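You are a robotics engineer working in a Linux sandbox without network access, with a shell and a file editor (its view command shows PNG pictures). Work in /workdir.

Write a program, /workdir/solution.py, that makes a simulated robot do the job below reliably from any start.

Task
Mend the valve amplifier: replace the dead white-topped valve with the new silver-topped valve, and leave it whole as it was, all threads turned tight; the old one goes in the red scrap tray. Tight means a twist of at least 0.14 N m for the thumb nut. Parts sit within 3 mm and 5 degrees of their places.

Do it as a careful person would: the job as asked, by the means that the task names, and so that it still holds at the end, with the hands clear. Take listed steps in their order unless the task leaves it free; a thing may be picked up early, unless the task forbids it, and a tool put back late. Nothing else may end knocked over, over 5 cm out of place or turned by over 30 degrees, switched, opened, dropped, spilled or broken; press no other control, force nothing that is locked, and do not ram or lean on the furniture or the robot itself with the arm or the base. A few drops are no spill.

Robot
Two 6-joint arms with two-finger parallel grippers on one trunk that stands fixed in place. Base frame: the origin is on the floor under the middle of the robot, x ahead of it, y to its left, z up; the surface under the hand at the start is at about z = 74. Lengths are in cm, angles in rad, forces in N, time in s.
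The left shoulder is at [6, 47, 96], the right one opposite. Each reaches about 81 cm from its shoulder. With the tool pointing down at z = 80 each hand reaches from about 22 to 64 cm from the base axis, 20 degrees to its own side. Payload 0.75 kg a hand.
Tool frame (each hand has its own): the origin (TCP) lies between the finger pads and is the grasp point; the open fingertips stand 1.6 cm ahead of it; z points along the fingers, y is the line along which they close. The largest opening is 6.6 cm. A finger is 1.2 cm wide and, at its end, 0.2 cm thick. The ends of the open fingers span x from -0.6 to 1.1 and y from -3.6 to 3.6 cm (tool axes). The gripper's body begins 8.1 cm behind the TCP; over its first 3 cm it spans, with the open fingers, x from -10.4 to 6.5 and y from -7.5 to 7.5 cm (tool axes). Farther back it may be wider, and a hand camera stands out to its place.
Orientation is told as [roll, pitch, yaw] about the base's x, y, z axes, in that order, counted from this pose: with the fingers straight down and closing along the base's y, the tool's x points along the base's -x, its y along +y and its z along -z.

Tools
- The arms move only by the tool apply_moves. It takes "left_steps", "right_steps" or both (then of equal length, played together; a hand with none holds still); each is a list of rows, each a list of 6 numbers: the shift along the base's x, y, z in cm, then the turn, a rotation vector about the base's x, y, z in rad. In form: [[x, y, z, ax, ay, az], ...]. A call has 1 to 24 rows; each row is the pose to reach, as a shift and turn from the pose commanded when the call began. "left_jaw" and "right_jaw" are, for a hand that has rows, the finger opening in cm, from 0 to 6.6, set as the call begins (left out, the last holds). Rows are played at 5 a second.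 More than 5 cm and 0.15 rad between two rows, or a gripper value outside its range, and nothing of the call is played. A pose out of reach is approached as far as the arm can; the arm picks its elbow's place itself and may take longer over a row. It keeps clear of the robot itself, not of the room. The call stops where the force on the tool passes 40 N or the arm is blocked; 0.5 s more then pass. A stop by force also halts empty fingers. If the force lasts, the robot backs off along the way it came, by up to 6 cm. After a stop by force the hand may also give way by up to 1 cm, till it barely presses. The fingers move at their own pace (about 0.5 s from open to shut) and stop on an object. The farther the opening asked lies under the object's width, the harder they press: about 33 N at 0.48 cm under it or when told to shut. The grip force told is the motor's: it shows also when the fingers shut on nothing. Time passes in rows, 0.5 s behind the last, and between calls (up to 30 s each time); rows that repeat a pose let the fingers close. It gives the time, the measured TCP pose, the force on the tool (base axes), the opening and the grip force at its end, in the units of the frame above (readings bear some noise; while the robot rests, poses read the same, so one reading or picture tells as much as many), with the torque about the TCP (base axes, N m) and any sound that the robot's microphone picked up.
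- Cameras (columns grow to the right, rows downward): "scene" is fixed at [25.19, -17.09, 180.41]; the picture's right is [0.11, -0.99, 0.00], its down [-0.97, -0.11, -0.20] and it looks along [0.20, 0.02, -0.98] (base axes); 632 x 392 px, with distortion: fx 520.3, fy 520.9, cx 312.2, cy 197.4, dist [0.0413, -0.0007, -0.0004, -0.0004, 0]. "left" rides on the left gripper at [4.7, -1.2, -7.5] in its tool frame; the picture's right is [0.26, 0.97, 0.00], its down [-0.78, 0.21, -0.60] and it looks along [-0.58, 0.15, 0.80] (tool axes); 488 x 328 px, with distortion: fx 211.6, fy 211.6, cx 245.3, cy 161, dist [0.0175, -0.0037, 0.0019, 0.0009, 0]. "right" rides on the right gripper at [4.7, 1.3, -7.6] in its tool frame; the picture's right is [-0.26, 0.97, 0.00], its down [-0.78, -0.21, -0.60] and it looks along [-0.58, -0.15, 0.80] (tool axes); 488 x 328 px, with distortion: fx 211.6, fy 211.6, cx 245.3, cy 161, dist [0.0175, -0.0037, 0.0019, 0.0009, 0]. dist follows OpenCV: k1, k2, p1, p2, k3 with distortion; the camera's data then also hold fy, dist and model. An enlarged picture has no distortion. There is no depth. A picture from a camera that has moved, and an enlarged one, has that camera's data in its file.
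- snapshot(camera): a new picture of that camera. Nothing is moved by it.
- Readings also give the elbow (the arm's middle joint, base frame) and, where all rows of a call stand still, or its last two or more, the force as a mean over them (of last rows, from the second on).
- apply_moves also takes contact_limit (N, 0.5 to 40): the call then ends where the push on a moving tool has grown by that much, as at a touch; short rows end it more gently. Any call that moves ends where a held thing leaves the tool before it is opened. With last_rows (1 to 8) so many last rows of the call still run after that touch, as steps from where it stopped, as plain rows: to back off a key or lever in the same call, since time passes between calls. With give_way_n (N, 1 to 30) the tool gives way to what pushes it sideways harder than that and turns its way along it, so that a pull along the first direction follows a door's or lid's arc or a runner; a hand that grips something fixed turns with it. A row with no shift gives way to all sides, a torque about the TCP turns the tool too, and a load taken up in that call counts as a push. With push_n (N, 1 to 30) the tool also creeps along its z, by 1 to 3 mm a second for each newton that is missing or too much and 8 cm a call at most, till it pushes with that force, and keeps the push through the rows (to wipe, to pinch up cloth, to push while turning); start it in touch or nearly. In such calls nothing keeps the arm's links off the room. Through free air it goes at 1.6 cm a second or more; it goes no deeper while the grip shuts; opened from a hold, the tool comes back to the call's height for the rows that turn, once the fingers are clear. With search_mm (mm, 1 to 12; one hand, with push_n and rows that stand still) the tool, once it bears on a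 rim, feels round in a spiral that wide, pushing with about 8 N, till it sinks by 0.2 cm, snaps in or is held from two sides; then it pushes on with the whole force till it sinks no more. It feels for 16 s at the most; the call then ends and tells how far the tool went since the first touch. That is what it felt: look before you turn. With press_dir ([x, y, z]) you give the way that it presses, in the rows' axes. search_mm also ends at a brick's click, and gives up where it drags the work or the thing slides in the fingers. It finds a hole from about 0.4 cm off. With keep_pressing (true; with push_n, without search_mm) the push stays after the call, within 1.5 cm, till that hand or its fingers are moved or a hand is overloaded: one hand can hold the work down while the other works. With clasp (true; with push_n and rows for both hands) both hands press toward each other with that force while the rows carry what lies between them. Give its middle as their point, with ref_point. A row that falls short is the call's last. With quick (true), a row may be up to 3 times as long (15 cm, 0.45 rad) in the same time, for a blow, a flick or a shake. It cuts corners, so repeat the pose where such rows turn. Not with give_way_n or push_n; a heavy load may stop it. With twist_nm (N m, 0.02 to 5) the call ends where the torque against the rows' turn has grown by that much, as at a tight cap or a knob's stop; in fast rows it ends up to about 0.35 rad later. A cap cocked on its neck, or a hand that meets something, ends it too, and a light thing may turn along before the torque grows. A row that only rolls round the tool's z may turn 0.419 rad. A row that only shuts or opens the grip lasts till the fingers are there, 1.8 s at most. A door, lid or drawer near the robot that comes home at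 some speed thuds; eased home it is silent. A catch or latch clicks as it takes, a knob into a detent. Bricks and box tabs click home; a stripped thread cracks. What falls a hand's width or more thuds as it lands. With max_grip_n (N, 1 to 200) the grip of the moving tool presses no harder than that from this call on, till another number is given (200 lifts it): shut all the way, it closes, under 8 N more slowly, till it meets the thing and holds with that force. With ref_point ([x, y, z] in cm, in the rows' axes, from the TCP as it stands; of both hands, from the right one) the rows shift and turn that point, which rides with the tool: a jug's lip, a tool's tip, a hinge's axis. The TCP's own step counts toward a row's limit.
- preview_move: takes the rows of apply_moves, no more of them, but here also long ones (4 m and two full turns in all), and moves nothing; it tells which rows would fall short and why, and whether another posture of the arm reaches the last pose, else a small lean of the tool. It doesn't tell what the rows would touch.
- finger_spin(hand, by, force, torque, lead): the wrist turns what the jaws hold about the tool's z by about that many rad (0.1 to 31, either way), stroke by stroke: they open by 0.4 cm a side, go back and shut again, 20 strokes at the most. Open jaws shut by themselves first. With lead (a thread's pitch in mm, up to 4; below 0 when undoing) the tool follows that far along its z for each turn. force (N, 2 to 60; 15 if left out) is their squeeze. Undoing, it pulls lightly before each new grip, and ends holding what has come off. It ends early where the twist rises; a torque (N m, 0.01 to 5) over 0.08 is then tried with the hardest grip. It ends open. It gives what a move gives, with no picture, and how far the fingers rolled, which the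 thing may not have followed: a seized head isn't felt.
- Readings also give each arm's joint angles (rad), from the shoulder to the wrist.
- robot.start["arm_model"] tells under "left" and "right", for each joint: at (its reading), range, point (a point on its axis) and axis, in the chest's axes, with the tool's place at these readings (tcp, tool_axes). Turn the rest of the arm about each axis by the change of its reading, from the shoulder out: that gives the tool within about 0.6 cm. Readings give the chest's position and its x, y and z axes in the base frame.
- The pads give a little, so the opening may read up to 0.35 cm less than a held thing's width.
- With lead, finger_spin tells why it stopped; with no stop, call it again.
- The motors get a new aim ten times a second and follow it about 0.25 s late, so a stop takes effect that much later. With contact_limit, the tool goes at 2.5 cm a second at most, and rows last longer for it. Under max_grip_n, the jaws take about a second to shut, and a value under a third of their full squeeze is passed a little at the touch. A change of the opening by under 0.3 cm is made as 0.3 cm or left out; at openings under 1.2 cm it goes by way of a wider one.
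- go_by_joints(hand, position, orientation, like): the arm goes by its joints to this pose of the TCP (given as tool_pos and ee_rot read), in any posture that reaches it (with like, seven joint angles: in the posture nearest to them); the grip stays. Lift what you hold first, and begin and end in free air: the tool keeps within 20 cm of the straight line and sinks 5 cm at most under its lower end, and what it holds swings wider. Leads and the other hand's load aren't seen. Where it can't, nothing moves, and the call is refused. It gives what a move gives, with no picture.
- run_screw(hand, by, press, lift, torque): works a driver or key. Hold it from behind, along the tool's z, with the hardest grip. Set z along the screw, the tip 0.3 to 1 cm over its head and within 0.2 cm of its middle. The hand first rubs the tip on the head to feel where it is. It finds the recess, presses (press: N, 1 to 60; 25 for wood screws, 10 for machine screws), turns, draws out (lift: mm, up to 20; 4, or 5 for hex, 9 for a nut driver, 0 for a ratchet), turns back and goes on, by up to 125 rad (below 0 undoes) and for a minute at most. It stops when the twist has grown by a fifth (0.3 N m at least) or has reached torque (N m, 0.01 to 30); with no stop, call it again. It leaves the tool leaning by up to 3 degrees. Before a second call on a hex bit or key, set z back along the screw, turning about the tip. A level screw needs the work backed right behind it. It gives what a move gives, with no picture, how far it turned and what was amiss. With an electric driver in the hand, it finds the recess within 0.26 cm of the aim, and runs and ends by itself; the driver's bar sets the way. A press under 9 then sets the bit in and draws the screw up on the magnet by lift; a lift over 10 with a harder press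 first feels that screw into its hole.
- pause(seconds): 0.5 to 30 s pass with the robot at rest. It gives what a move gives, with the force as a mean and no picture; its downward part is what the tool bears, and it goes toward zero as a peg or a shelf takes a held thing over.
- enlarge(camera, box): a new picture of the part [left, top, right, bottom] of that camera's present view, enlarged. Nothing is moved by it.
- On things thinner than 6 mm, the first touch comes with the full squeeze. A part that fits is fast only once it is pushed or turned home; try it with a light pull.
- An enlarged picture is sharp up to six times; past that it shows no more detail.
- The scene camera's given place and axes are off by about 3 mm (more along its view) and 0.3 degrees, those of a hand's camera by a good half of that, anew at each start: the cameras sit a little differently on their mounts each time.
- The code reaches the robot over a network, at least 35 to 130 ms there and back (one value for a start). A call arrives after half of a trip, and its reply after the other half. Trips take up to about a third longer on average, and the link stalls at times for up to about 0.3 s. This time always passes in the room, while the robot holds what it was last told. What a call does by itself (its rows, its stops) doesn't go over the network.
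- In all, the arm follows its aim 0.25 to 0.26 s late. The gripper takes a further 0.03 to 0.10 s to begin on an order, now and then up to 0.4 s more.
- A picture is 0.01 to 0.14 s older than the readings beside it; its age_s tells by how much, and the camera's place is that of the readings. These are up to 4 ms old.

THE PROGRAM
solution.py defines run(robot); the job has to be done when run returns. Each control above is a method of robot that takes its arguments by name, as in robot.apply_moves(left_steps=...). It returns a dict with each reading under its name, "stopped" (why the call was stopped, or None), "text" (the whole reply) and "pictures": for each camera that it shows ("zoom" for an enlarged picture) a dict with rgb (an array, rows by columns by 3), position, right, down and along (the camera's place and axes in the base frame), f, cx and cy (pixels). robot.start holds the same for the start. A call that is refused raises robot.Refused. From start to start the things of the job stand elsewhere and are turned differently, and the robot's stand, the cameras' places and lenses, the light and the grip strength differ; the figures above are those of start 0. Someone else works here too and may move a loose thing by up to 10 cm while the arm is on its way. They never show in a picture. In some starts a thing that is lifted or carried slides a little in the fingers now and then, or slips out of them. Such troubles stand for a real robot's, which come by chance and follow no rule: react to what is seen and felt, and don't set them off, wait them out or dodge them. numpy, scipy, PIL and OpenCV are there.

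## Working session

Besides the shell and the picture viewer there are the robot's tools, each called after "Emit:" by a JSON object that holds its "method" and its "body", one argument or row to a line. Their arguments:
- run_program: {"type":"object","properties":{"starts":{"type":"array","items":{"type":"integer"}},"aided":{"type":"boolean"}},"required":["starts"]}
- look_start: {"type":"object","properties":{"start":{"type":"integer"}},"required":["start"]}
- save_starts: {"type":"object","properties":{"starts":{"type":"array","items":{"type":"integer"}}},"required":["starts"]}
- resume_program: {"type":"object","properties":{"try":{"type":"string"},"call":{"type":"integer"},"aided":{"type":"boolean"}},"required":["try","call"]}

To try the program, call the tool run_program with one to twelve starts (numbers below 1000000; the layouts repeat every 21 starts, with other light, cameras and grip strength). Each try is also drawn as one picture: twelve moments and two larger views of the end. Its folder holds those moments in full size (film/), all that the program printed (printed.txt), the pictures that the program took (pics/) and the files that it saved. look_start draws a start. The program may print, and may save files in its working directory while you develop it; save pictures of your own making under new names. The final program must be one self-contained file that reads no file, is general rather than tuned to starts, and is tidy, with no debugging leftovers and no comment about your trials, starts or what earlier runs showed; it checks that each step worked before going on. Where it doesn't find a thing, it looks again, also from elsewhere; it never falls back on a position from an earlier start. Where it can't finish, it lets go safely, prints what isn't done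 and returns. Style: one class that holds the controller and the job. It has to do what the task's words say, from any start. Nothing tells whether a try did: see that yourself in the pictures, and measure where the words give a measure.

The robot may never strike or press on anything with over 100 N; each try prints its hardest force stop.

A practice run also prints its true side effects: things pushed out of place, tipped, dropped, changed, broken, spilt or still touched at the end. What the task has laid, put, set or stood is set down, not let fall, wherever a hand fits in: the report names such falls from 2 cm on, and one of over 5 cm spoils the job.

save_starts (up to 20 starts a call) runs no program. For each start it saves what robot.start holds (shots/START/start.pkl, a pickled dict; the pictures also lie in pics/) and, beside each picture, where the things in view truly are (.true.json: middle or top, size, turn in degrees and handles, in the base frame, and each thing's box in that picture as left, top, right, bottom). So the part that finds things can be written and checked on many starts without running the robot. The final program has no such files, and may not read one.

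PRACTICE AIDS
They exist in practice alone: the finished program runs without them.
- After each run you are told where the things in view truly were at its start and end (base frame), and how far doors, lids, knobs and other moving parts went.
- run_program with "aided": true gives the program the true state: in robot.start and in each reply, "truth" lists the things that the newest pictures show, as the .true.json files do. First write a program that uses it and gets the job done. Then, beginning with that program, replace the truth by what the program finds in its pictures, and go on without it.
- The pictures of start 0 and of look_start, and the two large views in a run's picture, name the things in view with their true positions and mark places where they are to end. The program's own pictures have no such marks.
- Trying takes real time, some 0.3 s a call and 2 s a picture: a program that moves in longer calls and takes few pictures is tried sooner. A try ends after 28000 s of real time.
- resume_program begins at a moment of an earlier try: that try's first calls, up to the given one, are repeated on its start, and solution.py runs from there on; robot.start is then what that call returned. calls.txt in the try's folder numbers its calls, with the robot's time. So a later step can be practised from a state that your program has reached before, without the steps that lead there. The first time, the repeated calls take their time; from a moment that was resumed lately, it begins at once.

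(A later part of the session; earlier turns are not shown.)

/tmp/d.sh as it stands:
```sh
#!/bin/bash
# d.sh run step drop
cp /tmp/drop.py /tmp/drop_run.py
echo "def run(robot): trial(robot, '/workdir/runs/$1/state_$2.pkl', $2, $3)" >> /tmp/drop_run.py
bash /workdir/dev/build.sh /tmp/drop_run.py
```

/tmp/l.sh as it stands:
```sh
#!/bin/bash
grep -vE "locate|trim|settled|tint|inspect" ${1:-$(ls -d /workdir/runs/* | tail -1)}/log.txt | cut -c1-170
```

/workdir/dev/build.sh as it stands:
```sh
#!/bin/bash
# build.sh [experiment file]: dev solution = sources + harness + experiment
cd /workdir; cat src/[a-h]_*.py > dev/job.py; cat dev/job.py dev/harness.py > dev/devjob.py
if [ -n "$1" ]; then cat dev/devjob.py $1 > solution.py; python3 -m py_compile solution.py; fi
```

```bash
bash /tmp/l.sh; cd /workdir && bash /tmp/d.sh 057_start164 14 -8
```

```text
[632s c484] ==== 14 put the cage back
[632s c484] plan cage 0.15 0.1s right [ 0.95  0.44  1.82  0.06  0.93 -0.61] -> [0.  0.  3.8] [ 0.65  0.68  1.24  0.06  1.27 -0.9 ]
  v501 spot cage 0.77 n122 [-17.09   1.78   0.02] by [0.01 0.01 0.02] [-0.  0. -0.] 
[644s c495] grasp cage 5.56 [-1.4 -2.9 -0.4]
[649s c498] DROP at [-3.1   0.   15.66]
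[650s c500] TRUE [(array([-3.78, -0.12, 17.31]), -94.0, 9, [84.9, 97.5])]
[650s c500] RECOVER <run_path>.Trouble: dropped
  v504 spot cage 0.16 n142 [-0.11  0.18  4.94] by [-0.11  0.18  0.6 ] [ 2.1  2.7 -1.2] BAD
  v505 recognise cage 0.36 [-5.5  19.86 -0.04] [ 0. -0.  1.] n70 1.3s
  v506 recognise cage 0.40 [-14.14  -0.42  -0.  ] [0. 0. 1.] n48 0.9s
  v508 spot cage 0.50 n180 [-0.62  0.01  3.71] by [-0.62  0.01 -0.63] [-0.2  4.6 -2.8] 
  v509 recognise cage 0.62 [-1.14 14.32 -0.03] [-0. -0.  1.] n49 0.8s
  v510 recognise cage 0.47 [-5.52 -3.23  2.44] [ 1.   -0.04 -0.  ] n65 1.1s
  v511 recognise cage 0.39 [ 4.39 -7.3  -0.17] [0. 0. 1.] n52 1.0s
  v512 recognise cage 0.43 [-1.89  0.01  3.44] [-0.  0.  1.] n136 1.2s
[658s c511] plan cage 0.94 0.1s right [0.81 1.02 0.73 0.16 1.32 2.38] -> [0.  0.  3.8] [0.6  0.61 1.38 0.2  1.12 2.13]
  v514 spot cage 0.36 n111 [ 0.05 14.02 -0.13] by [ 1.19 -0.3  -0.13] [-0.1  0.  -2.4] BAD
[668s c514] RECOVER <run_path>.Trouble: the cage is not where it was
  v516 recognise cage 0.61 [-8.04  5.42 -0.02] [-0.  0.  1.] n47 1.3s
  v517 recognise cage 0.48 [-3.04  4.03  6.49] [1. 0. 0.] n98 1.2s
[670s c518] plan cage 0.28 0.0s right [ 0.84  0.66  1.41  0.07  1.11 -1.88] -> [0.  0.  3.8] [ 0.65  0.68  1.24  0.07  1.27 -0.91]
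  v519 spot cage 0.18 n125 [-8.27  5.56  0.  ] by [-0.22  0.14  0.  ] [0.  0.  4.7] BAD
[684s c522] RECOVER <run_path>.Trouble: the cage is not where it was
  v521 recognise cage 0.49 [-26.11   3.28   2.81] [0.06 1.   0.  ] n48 1.3s
  v522 recognise cage 0.53 [-9.59  4.79 -0.93] [ 0.02 -0.01  1.  ] n130 1.1s
  v523 recognise cage 0.60 [-1.15 20.82  0.33] [-0.  0.  1.] n85 1.2s
  v525 recognise cage 0.63 [-13.6    3.36   3.  ] [ 1.   -0.05  0.  ] n96 1.2s
  v526 recognise cage 0.42 [-2.04 21.33 -0.01] [-0. -0.  1.] n41 1.0s
  v527 recognise cage 0.53 [ 6.04 11.47  6.48] [-0.04 -1.   -0.  ] n55 1.3s
  v528 recognise cage 0.63 [3.56 1.19 3.71] [-0. -0.  1.] n53 1.3s
[696s c533] plan cage inf 0.0s
[696s c533] set upright [-8.75  3.12  2.8 ] [ 1.   -0.05  0.  ]
[696s c533] TRUE [(array([-9.4 ,  3.47,  4.79]), -93.0, 116, [74.0, 83.4])]
  v530 spot cage 0.43 n167 [-11.61   3.49   2.91] by [1.99 0.13 0.11] [-0.2 -0.2 -0.5] BAD
[704s c536] RECOVER <run_path>.Trouble: the cage is not where it was
  v532 recognise cage 0.55 [-9.36  3.85  0.42] [ 0. -0.  1.] n63 1.4s
  v533 recognise cage 0.58 [-3.36  1.38  6.49] [ 0.05  1.   -0.  ] n39 1.0s
[704s c539] plan cage inf 0.0s
[704s c539] set upright [-3.12  6.22  6.6 ] [0.05 1.   0.  ]
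[704s c539] TRUE [(array([-9.48,  3.43,  4.76]), -93.0, 116, [74.0, 83.4])]
  v535 spot cage 0.35 n100 [-1.95  0.83  6.6 ] by [ 1.41 -0.55 -0.  ] [0.  0.  3.2] BAD
[713s c542] RECOVER <run_path>.Trouble: the cage is not where it was
  v537 recognise cage 0.57 [-5.65  3.95  2.77] [-0.01 -1.    0.  ] n61 1.1s
  v538 recognise cage 0.53 [-13.42   3.27   2.84] [ 1.   -0.02  0.  ] n62 1.3s
  v539 recognise cage 0.46 [ 4.9  25.91  2.66] [-0.02 -1.    0.  ] n53 1.4s
  v540 recognise cage 0.48 [ 3.41 -4.21  6.52] [ 0.97  0.25 -0.  ] n60 1.3s
[713s c547] plan cage inf 0.0s
[713s c547] set upright [-7.85  3.05  4.1 ] [1.   0.02 0.08]
[713s c547] TRUE [(array([-9.38,  3.43,  4.78]), -93.0, 116, [74.0, 83.4])]
  v542 spot cage 0.43 n184 [-13.14   3.19   4.63] by [-0.45  0.21  0.89] [ -5.3   1.8 -10.5] BAD
[724s c550] RECOVER <run_path>.Trouble: the cage is not where it was
  v544 recognise cage 0.49 [-6.44 11.93  3.17] [-0. -1. -0.] n49 1.5s
  v545 recognise cage 0.36 [-0.83 14.15 -0.01] [0. 0. 1.] n53 1.5s
  v547 recognise cage 0.61 [-13.51   3.55   2.99] [ 1.   -0.05  0.  ] n90 1.2s
  v548 recognise cage 0.56 [-1.32  3.47  4.15] [ 0. -0.  1.] n81 1.2s
  v549 recognise cage 0.52 [-1.55 -1.44  4.22] [ 0. -0.  1.] n101 1.3s
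[732s c558] plan cage inf 0.0s
[732s c558] set upright [-8.67  3.33  2.8 ] [ 1.   -0.05  0.  ]
[732s c558] TRUE [(array([-9.42,  3.47,  4.79]), -93.0, 116, [74.0, 83.4])]
  v551 spot cage 0.38 n154 [-15.5    2.96   2.81] by [-1.99 -0.59  0.01] [ 0.1 -0.1  0.1] BAD
[740s c561] RECOVER <run_path>.Trouble: the cage is not where it was
  v553 recognise cage 0.48 [-15.16   3.49   2.41] [ 1.   -0.03 -0.  ] n82 1.1s
  v554 recognise cage 0.54 [-6.44  5.13  3.03] [-0.04 -1.    0.  ] n56 1.1s
  v556 recognise cage 0.61 [-13.39   3.4    2.49] [ 1.   -0.04 -0.  ] n98 1.3s
  v557 recognise cage 0.62 [2.35 4.16 3.72] [-0.  0.  1.] n40 1.3s
  v558 recognise cage 0.56 [3.26 0.73 3.77] [ 0. -0.  1.] n61 1.3s
[747s c569] plan cage 2.94 0.1s right [ 0.64  0.82  0.97  0.06  1.4  -1.17] -> [0.  0.  3.8] [ 0.61  0.63  1.32  0.06  1.24 -0.94]
  v560 spot cage 0.28 n125 [1.77 4.25 3.79] by [-0.58  0.09 -0.01] [-0.   0.1 -9.7] BAD
[756s c572] RECOVER <run_path>.Trouble: the cage is not where it was
  v562 recognise cage 0.75 [-7.63  0.6   2.78] [ 1.   -0.06 -0.  ] n35 1.1s
[758s c575] plan cage inf 0.0s
[758s c575] set upright [-2.79  0.32  2.8 ] [ 1.   -0.06  0.  ]
[758s c575] TRUE [(array([-9.38,  3.42,  4.79]), -93.0, 116, [74.0, 83.4])]
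  v564 spot cage 0.21 n130 [-8.69  2.42  2.8 ] by [-1.05  1.83 -0.  ] [ 0.3  0.1 -7.9] BAD
[765s c578] RECOVER <run_path>.Trouble: the cage is not where it was
  v566 spot cage 0.34 n99 [0.07 0.6  2.76] by [ 0.07  0.6  -1.58] [ 4.4 -0.5  0.2] BAD
  v567 recognise cage 0.49 [-6.72 -3.    0.14] [-0.  0.  1.] n69 1.3s
  v569 spot cage 0.41 n120 [-0.37  0.35  3.6 ] by [-0.37  0.35 -0.74] [ 3.7  2.6 -0.6] BAD
  v570 recognise cage 0.46 [-5.45 -3.13  2.53] [ 1.   -0.05  0.  ] n74 1.2s
  v571 recognise cage 0.67 [-1.3   7.58 -0.01] [0. 0. 1.] n37 0.9s
  v572 recognise cage 0.38 [ 4.42 -7.47 -0.18] [-0.  0.  1.] n50 1.1s
  v573 recognise cage 0.38 [-13.89  -8.41   2.75] [ 1.   -0.06  0.  ] n70 1.0s
  v575 spot cage 0.58 n108 [ 0.25 -0.68  4.07] by [ 0.25 -0.68 -0.27] [-10.4  -1.5  -2.1] 
[781s c591] SEATED cage [0.   0.   4.07]
[781s c591] plan cage 0.18 0.1s right [ 0.64  0.67  1.23  0.06  1.28 -0.91] -> [0.  0.  3.8] [ 0.64  0.68  1.24  0.06  1.27 -0.91]
  v577 spot cage 0.40 n121 [ 0.44 -0.15  3.97] by [ 0.44 -0.15 -0.1 ] [-0.3  0.2 -2.3] BAD
[791s c600] grasp cage 3.32 [-5.9 -3.8  0.3]
[791s c600] RECOVER <run_path>.Trouble: the cage is not where it was
[794s c602] GAVE UP
[794s c603] TRUE [(array([-9.38,  3.57,  4.8 ]), -93.0, 116, [74.0, 83.4])]
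```

Emit:
{"method": "resume_program", "body": {
  "try": "057_start164",
  "call": 484,
  "aided": true
}}

```text
start 164: the program ran to its end; ended at 704 s after 65 calls; force stops 0; side effects: none; picture: runs/085_start164/film.png
truly, at the start (base frame, cm): valve cage middle [45.7, -15.0, 82.6], turned -90.0 degrees; silver-topped valve middle [45.7, -12.6, 81.1], turned -90.0 degrees; silver-topped valve middle [54.9, -38.3, 75.5], turned 155.0 degrees; thumb nut middle [45.7, -7.2, 88.2], turned -90.0 degrees; thumb nut middle [45.7, -22.8, 88.2], turned -90.0 degrees; dead white-topped valve middle [45.7, -17.4, 81.1], turned -90.0 degrees; amp scrap top [46.0, 8.2, 74.4], turned -90.0 degrees; red scrap tray middle [46.0, 8.2, 75.4], turned -90.0 degrees; amplifier chassis middle [47.9, -15.0, 81.3], turned -90.0 degrees
truly, at the end (base frame, cm): valve cage middle [45.7, -14.9, 82.6], turned -90.0 degrees; silver-topped valve middle [45.7, -17.4, 81.1], turned -1.0 degrees; thumb nut middle [34.3, -30.6, 74.7], turned 173.0 degrees; thumb nut middle [34.2, -36.0, 74.7], turned -171.0 degrees; dead white-topped valve middle [45.5, 8.0, 75.9], turned 179.0 degrees; amp scrap top [46.0, 8.2, 74.4], turned -90.0 degrees; amplifier chassis middle [47.9, -15.0, 81.3], turned -90.0 degrees; red scrap tray middle [46.0, 8.2, 75.4], turned -90.0 degrees; amplifier leaflet middle [71.8, -2.6, 87.3], turned -75.0 degrees; pickup cover middle [51.5, 41.5, 74.9], turned -90.0 degrees; cream coil middle [47.5, 54.0, 74.6], turned -86.0 degrees; black coil middle [54.0, 54.0, 74.6], turned -93.0 degrees
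Trouble: dropped.
```

```bash
bash /tmp/l.sh
```

```text
[632s c484] ==== 14 put the cage back
[632s c484] plan cage 0.15 0.1s right [ 0.95  0.44  1.82  0.06  0.93 -0.61] -> [0.  0.  3.8] [ 0.65  0.68  1.24  0.06  1.27 -0.9 ]
  v501 spot cage 0.77 n122 [-17.08   1.79   0.03] by [0.02 0.02 0.03] [-0.  0. -0.] 
[644s c495] grasp cage 5.56 [ 1.7  2.  -0.4]
[649s c498] DROP at [-8.05  0.4  13.74]
     heard: thud call 15
[650s c500] TRUE [(array([-8.08, -2.82,  5.01]), -85.0, 0, [74.0, 83.8])]
[650s c500] RECOVER <run_path>.Trouble: dropped
  v504 recognise cage 0.54 [-8.27  1.62  0.18] [-0.  0.  1.] n103 1.3s
  v505 recognise cage 0.38 [-21.99   2.99   2.8 ] [ 1.    0.09 -0.  ] n62 1.0s
  v506 recognise cage 0.56 [-4.13 12.44  6.6 ] [ 1.  0. -0.] n37 1.3s
  v508 recognise cage 0.82 [-7.77 -3.28  0.09] [-0.  0.  1.] n114 1.2s
[658s c507] plan cage 4.13 0.1s right [ 0.78  0.58  1.55  0.07  1.06 -0.87] -> [0.  0.  3.8] [ 0.72  0.81  0.99  0.07  1.39 -0.83]
  v510 spot cage 0.88 n97 [-7.84 -3.05  0.12] by [-0.07  0.23  0.12] [ 0.1 -0.1 -0.9] 
[671s c516] grasp cage 5.56 [ 1.   1.  -0.3]
[693s c539] height cage seen 0.34 joints [-0.15  0.08  0.3 ] force [-11.1  -8.5  -1.7]
[698s c543] height cage seen 0.03 joints [-0.11  0.15 -0.06] force [ 6.   6.4 13.6]
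[700s c544] release cage off [-0.12  0.1  -0.08] force [5.7 5.5 4.9]
  v518 spot cage 0.76 n95 [-0.01  0.04  3.79] by [-0.01  0.04 -0.01] [-0.  0. -0.] 
[703s c548] CHECKPOINT 15
[703s c549] TRUE [(array([-0.7 ,  0.55,  8.73]), -90.0, 0, [77.7, 87.5])]
```

```bash
cd /workdir && ls runs/084_start164 runs/084_start164/pics | head -120 | tr '\n' ' '; cat src/d_vision.py
```

```text
runs/084_start164: calls.txt d500.jpg d501.jpg d503.jpg d507.jpg d513.jpg d514.jpg d515.jpg d518.jpg d519.jpg d520.jpg d524.jpg d529.jpg d530.jpg d531.jpg d534.jpg d535.jpg d536.jpg d541.jpg d542.jpg d543.jpg d546.jpg d550.jpg d551.jpg d552.jpg d555.jpg d559.jpg d560.jpg d561.jpg d563.jpg d564.jpg d565.jpg d568.jpg d574.jpg d576.jpg d577.jpg film film.png log.pkl log.txt p501.jpg p504.jpg p508.jpg p514.jpg p519.jpg p530.jpg p535.jpg p542.jpg p551.jpg p560.jpg p564.jpg p566.jpg p569.jpg p575.jpg p577.jpg pics printed.txt s505.jpg s506.jpg s509.jpg s510.jpg s511.jpg s512.jpg s516.jpg s517.jpg s521.jpg s522.jpg s523.jpg s525.jpg s526.jpg s527.jpg s528.jpg s532.jpg s533.jpg s537.jpg s538.jpg s539.jpg s540.jpg s544.jpg s545.jpg s547.jpg s548.jpg s549.jpg s553.jpg s554.jpg s556.jpg s557.jpg s558.jpg s562.jpg s567.jpg s570.jpg s571.jpg s572.jpg s573.jpg solution.py v500.png v501.png v502.png v503.png v504.png v505.png v506.png v507.png v508.png v509.png v510.png v511.png v512.png v513.png v514.png v515.png v516.png v517.png v518.png v519.png v520.png v521.png v522.png v523.png # ------------------------------------------------------------------------------------------------ vision
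# A view is an undistorted picture with its focal length f, its centre c, its colour cast and the camera's
# pose T. Screens are pairs of a shape and its pose that may hide what is looked for.

def camera_pose(picture):
    axes = np.c_[picture['right'], picture['down'], picture['along']]
    return pose(picture['position'], Rotation.from_matrix(axes).as_matrix())


def make_view(picture, T, cast):
    return Record(image=cv2.GaussianBlur(picture['rgb'].astype(np.float32), (0, 0), .7), f=picture['f'],
                  c=np.array([picture['cx'], picture['cy']]), T=T, cast=cast, maps={})


def project(view, points):
    return points[..., :2] / np.maximum(points[..., 2:], .5) * view.f + view.c


def in_sight(view, points, screens, margin=3):
    """Which points lie within the picture and behind no screen."""
    ahead = moved(inv(view.T), points)
    pixels = project(view, ahead)
    inside = (pixels > margin) & (pixels < np.array(view.image.shape[1::-1]) - 1 - margin)
    seen = (ahead[:, 2] > 1) & inside.all(1)
    for body, T in screens:
        seen[seen] = ~hidden(body, moved(inv(T), points[seen]), moved(inv(T), view.T[:3, 3]), .02)
    return seen


def outline(body, T, view, screens=(), margin=3):
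    """The edge samples of a shape that a view should show, with their pixels, normals and weights."""
    M = inv(view.T) @ T
    eye, E = inv(M)[:3, 3], body.edges
    point, tangent, first, second, radius = E[:, :3], E[:, 3:6], E[:, 6:9], E[:, 9:12], E[:, 12:13]
    sight, middle = unit(point - eye), unit(first + second)
    a, b, along = (first * sight).sum(1), (second * sight).sum(1), (tangent * sight).sum(1)
    side = ~first.any(1)
    rim, fold = side | (a * b < 0), (a < -.08) & (b < -.08) & (E[:, 13] > 0)
    out = unit(np.cross(tangent, sight))
    out *= np.where(side | ((out * middle).sum(1) > 0), 1, -1)[:, None]
    sine = np.clip(radius / norm(np.cross(point - eye, tangent), axis=1, keepdims=True), -.9, .9)
    out = out * np.sqrt(1 - sine ** 2) - sine * unit(sight - tangent * along[:, None])
    point = point + radius * np.where(rim[:, None], out, middle)
    keep = np.flatnonzero((rim | fold) & (np.abs(along) < .97))
    keep = keep[in_sight(view, moved(T, point[keep]), screens, margin)]
    keep = keep[~hidden(body, point[keep], eye, -.03, E[keep, 15])]
    ahead = moved(M, point[keep])
    pixels = project(view, ahead)
    run = (project(view, ahead + .01 * tangent[keep] @ M[:3, :3].T) - pixels) / .01
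    return Record(points=point[keep], pixels=pixels, normals=unit(run) @ [[0, 1], [-1, 0]],
                  weights=np.minimum(1, (norm(run, axis=1) * E[keep, 14] / 3) ** 2))


def crossings(view, edge, reach):
    """Where the three clearest edges cross each sample's normal, and how clear they are."""
    steps = np.arange(-reach - 2, reach + 3.)
    across = edge.normals[:, None, None] * steps[:, None]
    along = (edge.normals @ [[0, 1], [-1, 0]])[:, None, None] * np.array([-2, 0, 2])[:, None, None]
    pixels = (edge.pixels[:, None, None] + across + along).astype(np.float32).reshape(len(across), -1, 2)
    profile = cv2.remap(view.image, pixels, None, cv2.INTER_LINEAR, borderMode=cv2.BORDER_REPLICATE)
    profile = profile.reshape(len(across), 3, -1, 3).mean(1)
    slope = norm(profile[:, 2:] - profile[:, :-2], axis=2)
    a, b, c = slope[:, :-2], slope[:, 1:-1], slope[:, 2:]
    power = np.where((b >= a) & (b > c), b / (10 + .06 * norm(profile[:, 2:-2], axis=2)), 0)
    place = steps[2:-2] + np.clip(.5 * (a - c) / np.minimum(a - 2 * b + c, -1e-6), -.5, .5)
    best = np.argsort(-power, axis=1)[:, :3]
    power = np.take_along_axis(power, best, 1)
    return np.take_along_axis(place, best, 1), np.where(power > .35, power ** 2 / (1 + power ** 2), 0)


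def fit(body, guess, cov, views, screens=(), about=np.zeros(3), reaches=(6, 3), start=None):
    """Pull a shape onto the edges of some views. The score is the share of its outline that is found."""
    T, prior = guess if start is None else start, np.linalg.inv(cov)
    for reach in reaches:
        rows = []
        for view in views:
            edge, M = outline(body, T, view, screens), inv(view.T) @ T
            if len(edge.points):
                ahead = moved(M, edge.points)
                pull = np.c_[edge.normals, -(edge.normals * ahead[:, :2]).sum(1) / ahead[:, 2]]
                pull = pull * (view.f / ahead[:, 2:]) @ M[:3, :3]
                rows.append((np.c_[pull, np.cross(edge.points - about, pull)], edge.weights[:, None],
                             *crossings(view, edge, reach)))
        if not rows:
            return Record(T=T, cov=cov, score=0, support=0, surprise=0)
        J, weights, place, power = map(np.vstack, zip(*rows))
        strayed, step = offset(T, guess, about), np.zeros(6)
        for blur in np.geomspace(reach * .6, max(.6, reach * .15), 8):
            match = power * np.exp(-.5 * ((place - (J @ step)[:, None]) / blur) ** 2)
            match *= weights / (match.sum(1, keepdims=True) + .08) / (4 * max(blur, 1) ** 2)
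            information = J.T @ (J * match.sum(1, keepdims=True)) + prior
            step = np.linalg.solve(information, J.T @ (match * place).sum(1) - prior @ strayed)
        T = nudged(T, step, about)
    found = (weights * power * np.exp(-.5 * ((place - (J @ step)[:, None]) / 1.2) ** 2)).max(1).sum()
    strayed = offset(T, guess, about)
    return Record(T=T, cov=np.linalg.inv(information), score=found / (weights.sum() + 2), support=weights.sum(),
                  surprise=np.sqrt(strayed @ prior @ strayed))


def edge_maps(view, blur):
    """For twelve directions, how much nearer each pixel is to such an edge than its surroundings are."""
    if blur not in view.maps:
        image = cv2.GaussianBlur(view.image, (0, 0), .8)
        gx, gy = cv2.Sobel(image, cv2.CV_32F, 1, 0) / 4, cv2.Sobel(image, cv2.CV_32F, 0, 1) / 4
        xx, xy, yy = (gx * gx).sum(2), (gx * gy).sum(2), (gy * gy).sum(2)
        power = (xx + yy) / (8 + .05 * norm(image, axis=2)) ** 2
        angle, maps = .5 * np.arctan2(2 * xy, xx - yy), []
        for k in range(12):
            near = (power / (1 + power) * np.cos(angle - k * np.pi / 12) ** 24).astype(np.float32)
            near = cv2.GaussianBlur(cv2.dilate(near, np.ones((blur | 1, blur | 1), np.uint8)), (0, 0), blur * .6)
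            maps.append(np.pad(near - .7 * cv2.GaussianBlur(near, (0, 0), blur * 2.5), 1))
        view.maps[blur] = np.array(maps)
    return view.maps[blur]


def rate(view, edge, T, steps, about, blur):
    """How well an outline, nudged by each of many steps, lies on the view's edges."""
    pick = np.linspace(0, len(edge.points) - 1, min(200, len(edge.points))).astype(int)
    M, (height, width) = inv(view.T) @ T, view.image.shape[:2]
    turns = (M[:3, :3] @ Rotation.from_rotvec(steps[:, 3:]).as_matrix()).transpose(0, 2, 1)
    pixels = project(view, (edge.points[pick] - about) @ turns + moved(M, about + steps[:, :3])[:, None]) + 1.5
    angle = np.arctan2(edge.normals[pick, 1], edge.normals[pick, 0]) + (steps[:, 3:] @ M[2, :3])[:, None]
    values = edge_maps(view, blur)[np.round(angle * 12 / np.pi).astype(int) % 12,
                                   np.clip(pixels[..., 1], 0, height + 1).astype(int),
                                   np.clip(pixels[..., 0], 0, width + 1).astype(int)]
    return values @ edge.weights[pick] / (edge.weights[pick].sum() + 2)


def match(body, guess, cov, view, screens=(), about=np.zeros(3), tries=1200):
    """Like fit, but from the best of many poses drawn round the guess, so as not to stick on a wrong edge."""
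    edge, starts = outline(body, guess, view, screens, margin=-30), [guess]
    if len(edge.points) >= 12:
        spread, random = np.linalg.cholesky(cov).T, np.random.default_rng(0)
        draws = random.normal(size=(tries, 6)) * 1.3
        for blur, stride in zip((7, 7, 4, 4, 2, 2), .35 * .7 ** np.arange(6)):
            merit = rate(view, edge, guess, draws @ spread, about, blur) - .004 * (draws ** 2).sum(1)
            best = draws[np.argsort(-merit)[:50]]
            jitter = random.normal(size=(300, 6)) * random.uniform(.2, 1, (300, 1)) * stride
            draws = np.vstack([best, np.repeat(best, 6, axis=0) + jitter])
        starts += [nudged(guess, draw @ spread, about) for draw in best[[0, 10, 40]]]
    fits = [fit(body, guess, cov * 4, [view], screens, about, (5, 3), start) for start in starts]
    return max(fits, key=lambda found: found.score - .005 * found.surprise ** 2)


def chroma(rgb):
    """The logarithms of red and blue over green."""
    logs = np.log(rgb + 10.)
    return logs[..., ::2] - logs[..., 1:2]


def colour_cast(rgb):
    """The chroma of a picture that shows mostly the grey table and the black fingers."""
    pixels = rgb.reshape(-1, 3)
    return np.median(chroma(pixels[pixels.sum(1) > pixels.sum(1).mean()]), axis=0)


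def colours(view, points):
    pixels = np.round(project(view, moved(inv(view.T), points))).astype(int)
    return view.image[pixels[:, 1], pixels[:, 0]]


def tint(view, points, colour):
    """How much of a colour, or of darkness, a view shows at some points: up to 1, below 0 if far too much."""
    rgb = colours(view, points)
    if colour is None:
        return np.clip(1.6 - 2 * rgb.sum(1) / np.percentile(view.image[::4, ::4].sum(2), 70), 0, 1)
    colour = np.array(colour) / np.dot(colour, colour)
    along, across = ((chroma(rgb) - view.cast) @ np.c_[colour, colour @ [[0, 1], [-1, 0]]]).T
    hue = np.exp(-(across / (.35 * np.maximum(along, .6))) ** 2)
    return np.clip(along, 0, 1) * hue - 2 * np.clip(along - 2.3, 0, 1)


def doubt(T, shifts, turns):
    """A covariance for a part at T, in its own axes, from spreads along and about the outer axes."""
    axes = np.kron(np.eye(2), T[:3, :3])
    return axes.T @ np.diag(np.r_[shifts, turns] ** 2) @ axes


def is_round(sort, T):
    """Whether a thing in this pose looks the same from all sides."""
    return not sort.folds and abs(T[2, 2]) > .99


def settled(T, sort, rest, height):
    """The nearest pose in which a thing rests in a given way on a level surface."""
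    R = T[:3, :3] @ rest[:3, :3].T
    flat = pose(height * EZ) @ turned(np.arctan2(R[1, 0] - R[0, 1], R[0, 0] + R[1, 1])) @ rest
    return shifted(flat, (moved(T, sort.middle) - moved(flat, sort.middle)) * [1, 1, 0])


def match_along(sort, found, cov, view, screens):
    """The fit found for a long thing, or a clearly better one along its length, where its sides look the same."""
    length = EY if sort.folds else EZ
    wide = cov + np.diag(np.r_[4 * length, 0, 0, 0])
    fits = [match(sort.shape, found.T @ pose(far * length), wide, view, screens, sort.middle) for far in (-7, -3, 3, 7)]
    better = [other for other in fits if other.score > found.score + .08 and other.support > .6 * found.support]
    return max(better, key=lambda other: other.score, default=found)


def patches(sort, view, screens, centre, radius, floor=shape([])):
    """Where, within a square on the table or on a floor, a view shows a thing's colour; the clearest first."""
    step = max(.3, sort.size / 4)
    grid = on_top(floor, square(radius, step) + [centre[0], centre[1], 0]) + sort.level * EZ
    seen, heat = in_sight(view, grid, screens), np.zeros(len(grid), np.float32)
    heat[seen] = tint(view, grid[seen], sort.colour)
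    heat = cv2.GaussianBlur(heat.reshape(round(len(grid) ** .5), -1), (0, 0), .6 * sort.size / step)
    peaks = np.flatnonzero((heat == cv2.dilate(heat, np.ones((9, 9), np.uint8))) & (heat > .2))
    return grid[peaks[np.argsort(grid[peaks, 2] - 3 * heat.flat[peaks])]]


def recognise(sort, view, screens, patch, slack=1):
    """The best fit of a thing that rests at a patch; slack widens its height and tilt."""
    offsets, fits = square(max(1.2 * sort.size, .6 * sort.span), .15 * sort.size), []
    blur = int(np.clip(.2 * sort.size * view.f / norm(view.T[:3, 3] - patch), 2, 7))
    for rest in sort.rests:
        period, rated = .1 if is_round(sort, rest) else 2 * np.pi / max(1, sort.folds), []
        for yaw in np.arange(-period / 2, period / 2, np.pi / 18):
            T = pose(patch - sort.level * EZ) @ turned(yaw) @ rest
            edge = outline(sort.shape, T, view, screens)
            if len(edge.points) >= 12:
                merit = rate(view, edge, T, np.c_[offsets @ T[:3, :3], 0 * offsets], np.zeros(3), blur)
                rated.append((merit.max(), shifted(T, offsets[merit.argmax()])))
        starts = [T for _, T in sorted(rated, key=lambda item: -item[0])]
        for T in starts[:3] + [T for T in starts if T[:3, 2] @ starts[0][:3, 2] < .5][:1]:
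            swing = .001 if is_round(sort, T) else .08
            cov = doubt(T, [.2 * sort.size, .2 * sort.size, .2 * slack], [.006 * slack, .006 * slack, swing])
            fits.append(match(sort.shape, T, cov, view, screens, sort.middle, tries=600))
            fits[-1].rest = rest
    return max(fits, key=lambda found: (found.score - .25) * found.support ** .5, default=Record(score=0, support=0))
```

View /workdir/runs/084_start164/film.png

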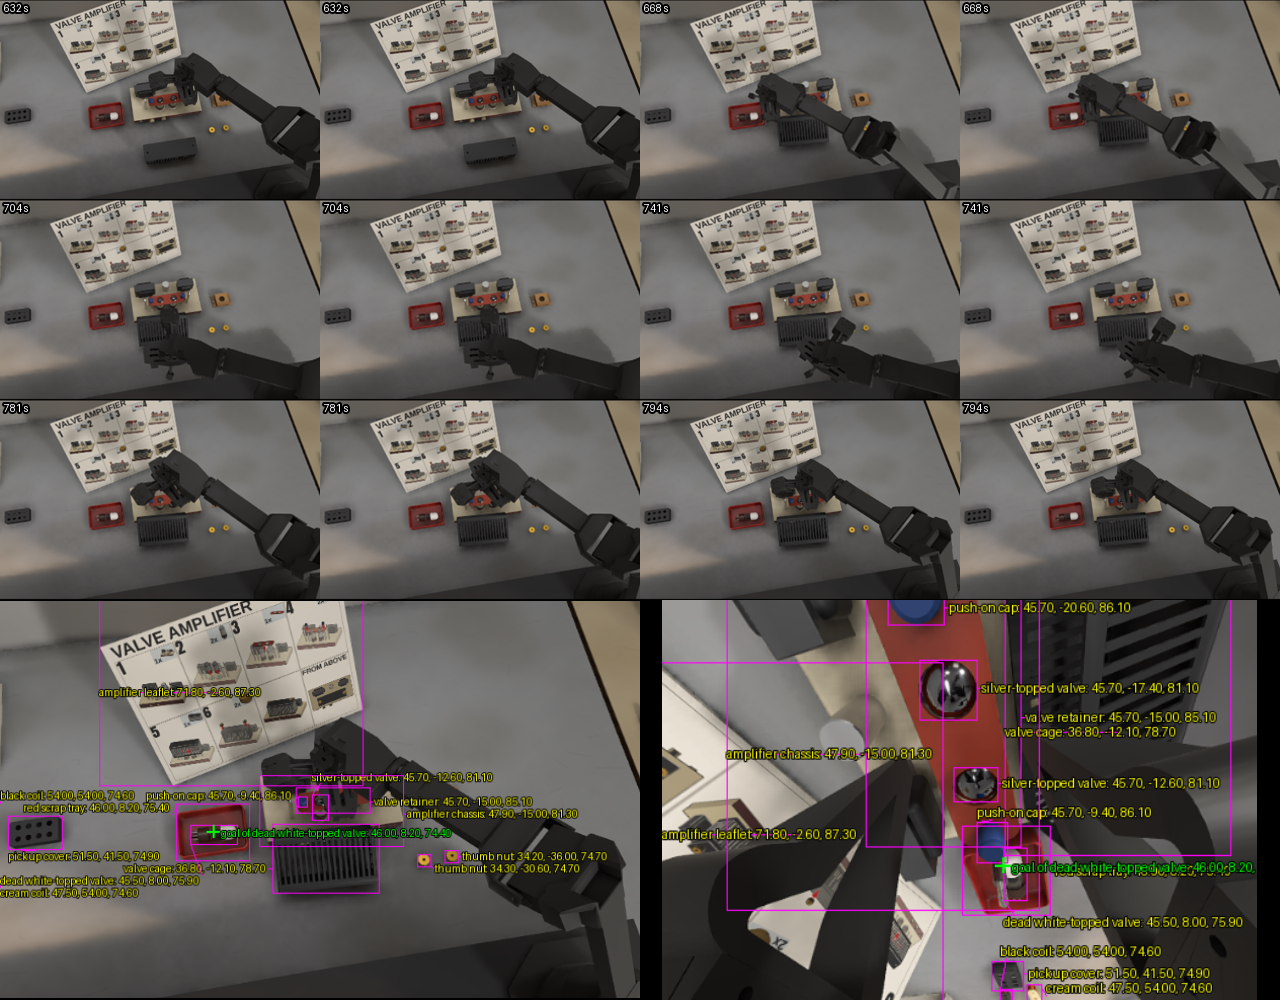

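```bash
cd /workdir && cat dev/harness.py; ls dev /tmp/*.py | tr '\n' ' '
```

```text
# ================================================================ development harness
import pickle, time, sys, os
np.set_printoptions(precision=2, suppress=True, linewidth=200)
SORTS = {k.name: k for k in (NUT, CAP, CAGE, RETAINER, VALVE, BLOCK, TRAY, AMPLIFIER)}
class Logged:
    def __init__(s, robot):
        s.r = robot; s.start = robot.start; s.Refused = robot.Refused; s.f = open('log.pkl', 'wb'); s.n = 0; s.truth = None
        s.put('start', {}, robot.start)
    def put(s, name, k, r):
        r = dict(r); r.pop('pictures', None)
        pickle.dump((s.n, name, k, r), s.f); s.f.flush(); s.n += 1
    def note(s, **k):
        pickle.dump((s.n - 1, 'note', k, {}), s.f); s.f.flush()
    def __getattr__(s, name):
        def f(**k):
            r = getattr(s.r, name)(**k); s.put(name, k, r)
            if name == 'enlarge': s.truth = r.get('truth')
            if r.get('heard'): log('     heard:', r['heard'], 'call', s.n - 1)
            if r.get('stopped') or 'out of reach' in r['text']:
                log('     STOPPED:', r['stopped'], [l for l in r['text'].split('\n') if not l.startswith(('left_', 'right_', 'chest'))])
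            return r
        return f
def draw(view, items, colours=((0, 255, 0), (255, 0, 255), (0, 255, 255))):
    im = np.ascontiguousarray(view.rgb[:, :, ::-1]).copy()
    for (body, T, screens), c in zip(items, colours):
        for u in outline(body, T, view, screens).pixels: cv2.circle(im, (int(u[0] * 8), int(u[1] * 8)), 4, c, -1, cv2.LINE_AA, 3)
    return im
_make_view = make_view
def make_view(picture, T, cast):
    v = _make_view(picture, T, cast); v.rgb = picture['rgb']; return v
_print = print; LOG = []; STRICT = False
def log(*a):
    with open('log.txt', 'a') as f: _print(*a, file=f)
_recognise = recognise
def recognise(sort, view, screens, *a, **k):
    t = time.time(); f = _recognise(sort, view, screens, *a, **k)
    if hasattr(view, 'nv') and not hasattr(view, 'T0'):
        log(f'  v{view.nv} recognise {sort.name} {f.score:.2f}', *((f.T[:3, 3], f.T[:3, 2], f'n{f.support:.0f}') if f.score else ()), f'{time.time()-t:.1f}s')
        if f.score: cv2.imwrite(f's{view.nv:03d}.jpg', draw(view, [(sort.shape, f.T, screens)]))
    return f
_tint = tint
def tint(view, points, colour):
    t = _tint(view, points, colour)
    if len(points) <= 121: log(f'  v{view.nv} tint {t.sum()/121:.2f} of {len(points)}')
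    return t
class Dev(Mender):
    nv = 0; base = 0
    def say(self, *a): log(f'[{self.now["time"]:.0f}s c{self.robot.n - 1 + self.base}]', *a)
    def look(self, hand, focus=None, radius=None):
        v = super().look(hand, focus, radius); v.nv = self.nv; self.nv += 1; self.last = v
        cv2.imwrite(f'v{v.nv:03d}.png', v.rgb[:, :, ::-1])
        self.robot.note(nv=v.nv, view=hand.name, T=v.T, tool=self.where(hand), w=self.width(hand), f=v.f, c=v.c, cast=v.cast, bench=self.bench(), mount=hand.mount,
                        held=hand.held and hand.held.name, grip=hand.grip, things={n: (t.sort.name, t.T, t.fitted) for n, t in self.things.items()})
        return v
    def calibrate(self, hand):
        m = hand.mount; f = super().calibrate(hand); log('  mount', hand.name, f'{f.score:.2f}', hand.mount[:3, 3] - m[:3, 3]); return f
    def locate(self, hand, views, *a, **k):
        before = self.where(hand); t = time.time(); f = super().locate(hand, views, *a, **k); d = gap(inv(f.T) @ before, before)
        log(f'  v{views[0].nv} locate {hand.name[0]} {f.score:.2f} n{f.support:.0f} far {f.surprise*2:.1f}', d[:3], np.degrees(d[3:]).round(1), '' if f.good else 'BAD')
        for v in views:
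            self.robot.note(nv=v.nv, Tfit=v.T, score=f.score, good=f.good)
            cv2.imwrite(f'd{v.nv:03d}.jpg', draw(v, [(self.scene(), pose() if f.good else f.T, self.screens(hand))]))
        return f
    def spot(self, hand, thing, view, *a, **k):
        T = thing.T; f = super().spot(hand, thing, view, *a, **k); d = gap(f.T, T)
        log(f'  v{view.nv} spot {thing.name} {f.score:.2f} n{f.support:.0f}', f.T[:3, 3], 'by', d[:3], np.degrees(d[3:]).round(1), '' if f.good else 'BAD')
        cv2.imwrite(f'p{view.nv:03d}.jpg', draw(view, [(thing.sort.shape, f.T, self.screens(hand))]))
        return f
    def inspect(self, hand, views, *a, **k):
        f = super().inspect(hand, views, *a, **k); d = offset(inv(self.where(hand)) @ f.T @ inv(hand.taken), pose(), PAD)
        log(f'  v{views[-1].nv} inspect {hand.held.name} {f.score:.2f} n{f.support:.0f}', d[:3], np.degrees(d[3:]).round(1), '' if f.good else 'BAD')
        cv2.imwrite(f'i{views[-1].nv:03d}.jpg', draw(views[-1], [(hand.held.sort.shape, f.T, self.screens(hand, False)), (self.scene(), pose(), self.screens(hand))]))
        return f
    def force(self, hand): return np.array(self.now[hand.name + '_contact_force'])
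    def plan(self, thing, *a, **k):
        t = time.time(); p = super().plan(thing, *a, **k)
        self.say('plan', thing.name, f'{p.cost:.2f} {time.time()-t:.1f}s', *((p.hand.name, self.solve(p.hand, thing.T @ p.grip) if thing.T is not None else '', '->', p.goal[:3, 3], self.solve(p.hand, p.goal @ p.grip)) if p.cost < np.inf else ()))
        return p
    def trim(self, hand, goal, point=PAD, *a, **k):
        e = lambda: moved(self.where(hand), point) - moved(goal, point); a0 = e(); n = self.robot.n; super().trim(hand, goal, point, *a, **k)
        log('  trim', a0, '->', e(), np.degrees(gap(self.where(hand), goal)[3:]).round(1), self.robot.n - n, 'calls')
    def settle(self, hand, goal, point, *a, **k):
        super().settle(hand, goal, point, *a, **k); log('  settled', moved(self.where(hand), point) - moved(goal, point), self.force(hand))
    def grasp(self, hand, thing, *a, **k):
        try: return super().grasp(hand, thing, *a, **k)
        finally: self.say('grasp', thing.name, self.width(hand), self.force(hand))
    def height_over(self, hand, seat):
        m = hand.held.sort.mouth; j = moved(self.where(hand) @ hand.grip, m) - moved(seat, m); h = super().height_over(hand, seat)
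        self.say(f'height {hand.held.name} seen {h:.2f} joints', j, 'force', self.force(hand)); return h
    def release(self, hand, T):
        self.say('release', hand.held.name, 'off', gap(self.where(hand) @ hand.grip, T)[:3], 'force', self.force(hand)); return super().release(hand, T)
    def recover(self):
        import traceback; self.say('RECOVER', traceback.format_exc().strip().split('\n')[-1]); super().recover()
    def attempt(self, step, *a):
        if STRICT: step(*a); return True
        return super().attempt(step, *a)
    def go(self, first, last=99):
        for k, (label, step, *a) in list(enumerate(self.steps()))[first:last]:
            self.say(f'==== {k} {label}'); 
            if not self.attempt(step, *a): self.say('GAVE UP'); break
            self.save(str(k + 1))
        if last == 99:
            for hand in self.hands: self.attempt(self.withdraw, hand)
            self.say('END')
    def tighten(self, hand, nut, *a):
        n = self.robot.n; self.twists = []; r = super().tighten(hand, nut, *a); self.say('tighten', r, np.array(self.twists), self.width(hand), self.now[hand.name + '_gripper_force']); return r
    def roll(self, hand, *a, **k):
        super().roll(hand, *a, **k); self.twists.append(self.twist(hand))
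    twists = []
    def play(self, hand, commands, jaw=None):
        q0, c0 = self.joints(hand), hand.command
        try: super().play(hand, commands, jaw)
        finally: self.robot.note(play=hand.name, q0=q0, c0=c0, q=self.joints(hand), c=hand.command, way=hand.way.copy(), rows=len(commands), jaw=jaw, held=hand.held and hand.held.name, by=[sys._getframe(i).f_code.co_name for i in (1, 2, 3)], t=self.now['time'])
    def seek_seated(self, hand, thing):
        r = super().seek_seated(hand, thing)
        if r: self.say('SEATED', thing.name, thing.T[:3, 3])
        return r
    def stroke(self, hand, angle):
        z = self.where(hand)[2, 3]; r = super().stroke(hand, angle)
        self.say('stroke', f'{self.joints(hand)[5]:.2f}', self.width(hand), self.now[hand.name + '_torque'][2], self.force(hand), f'tips {z - 1.68 - NUT_Z:.2f} -> {self.where(hand)[2, 3] - 1.68 - NUT_Z:.2f}')
        return r
    def save(self, name):
        st = {k: v for k, v in self.__dict__.items() if k not in ('robot', 'last')}; st['now'] = {k: v for k, v in self.now.items() if k != 'pictures'}
        st['base'] = self.robot.n - 1 + self.base; pickle.dump(st, open(f'state_{name}.pkl', 'wb')); self.say('CHECKPOINT', name)
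    @classmethod
    def resume(cls, robot, path):
        s = cls.__new__(cls); s.__dict__.update(pickle.load(open(path, 'rb'))); s.robot = robot
        for t in s.things.values(): t.sort = SORTS[t.sort.name]; t.__dict__.setdefault('unrest', .04)
        for h in s.hands: h.__dict__.setdefault('balked', [])
        return s
    def true(self, *words):
        for t in self.robot.truth or []:
            if any(w in t['name'] for w in words): log('     truth', t['name'], np.array(t['centre']) - self.bench()[:3, 3], t.get('yaw'), t.get('tilt'))
/tmp/a.py /tmp/a1.py /tmp/a2.py /tmp/a3.py /tmp/a4.py /tmp/an.py /tmp/b.py /tmp/bv.py /tmp/c1.py /tmp/cand.py /tmp/cmp.py /tmp/drop.py /tmp/drop_run.py /tmp/dropper.py /tmp/e1.py /tmp/e10.py /tmp/e2.py /tmp/e3.py /tmp/e4.py /tmp/e5.py /tmp/e6.py /tmp/e7.py /tmp/e8.py /tmp/e9.py /tmp/exp.py /tmp/f1.py /tmp/f2.py /tmp/f3.py /tmp/f4.py /tmp/f5.py /tmp/f6.py /tmp/final_067.py /tmp/final_072.py /tmp/fit_in.py /tmp/full.py /tmp/fv.py /tmp/mont.py /tmp/n1.py /tmp/n2.py /tmp/n3.py /tmp/pa.py /tmp/peek.py /tmp/s1.py /tmp/s2.py /tmp/s3.py /tmp/sheet.py /tmp/spots.py /tmp/st.py /tmp/stiff.py /tmp/t.py /tmp/t1.py /tmp/t2.py /tmp/t3.py /tmp/t4.py /tmp/t5.py /tmp/t6.py /tmp/t7.py /tmp/t8.py /tmp/t9.py /tmp/x.py /tmp/x161.py /tmp/x177.py /tmp/xt.py  dev: P.json __pycache__ around.sh brief.sh build.sh bundle.py calls.py ctl.py devjob.py ed.py harness.py job.py kin.py log.py mock.py model.py plays.py plot.py sum.sh tools.py twists.py vis.py 
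```

```bash
cd /workdir && python3 /tmp/sheet.py 084_start164 4 0.62 d503.jpg d507.jpg s509.jpg s510.jpg p508.jpg s516.jpg s523.jpg s525.jpg d524.jpg p530.jpg s562.jpg p575.jpg; cat /tmp/sheet.py
```

```text
import sys,cv2,numpy as np
d,cols,scale=sys.argv[1],int(sys.argv[2]),float(sys.argv[3])
ims=[]
for f in sys.argv[4:]:
    im=cv2.imread(f'/workdir/runs/{d}/{f}')
    if im is None: continue
    im=cv2.resize(im,(int(488*scale),int(328*scale)),interpolation=cv2.INTER_AREA if scale<1 else cv2.INTER_CUBIC)
    im=(255*(im/255.)**.6).astype(np.uint8)
    cv2.putText(im,f,(4,16),0,.5,(0,255,255),1); ims.append(im)
while len(ims)%cols: ims.append(ims[0]*0)
cv2.imwrite('/tmp/sheet.png',np.vstack([np.hstack(ims[i:i+cols]) for i in range(0,len(ims),cols)]))
```

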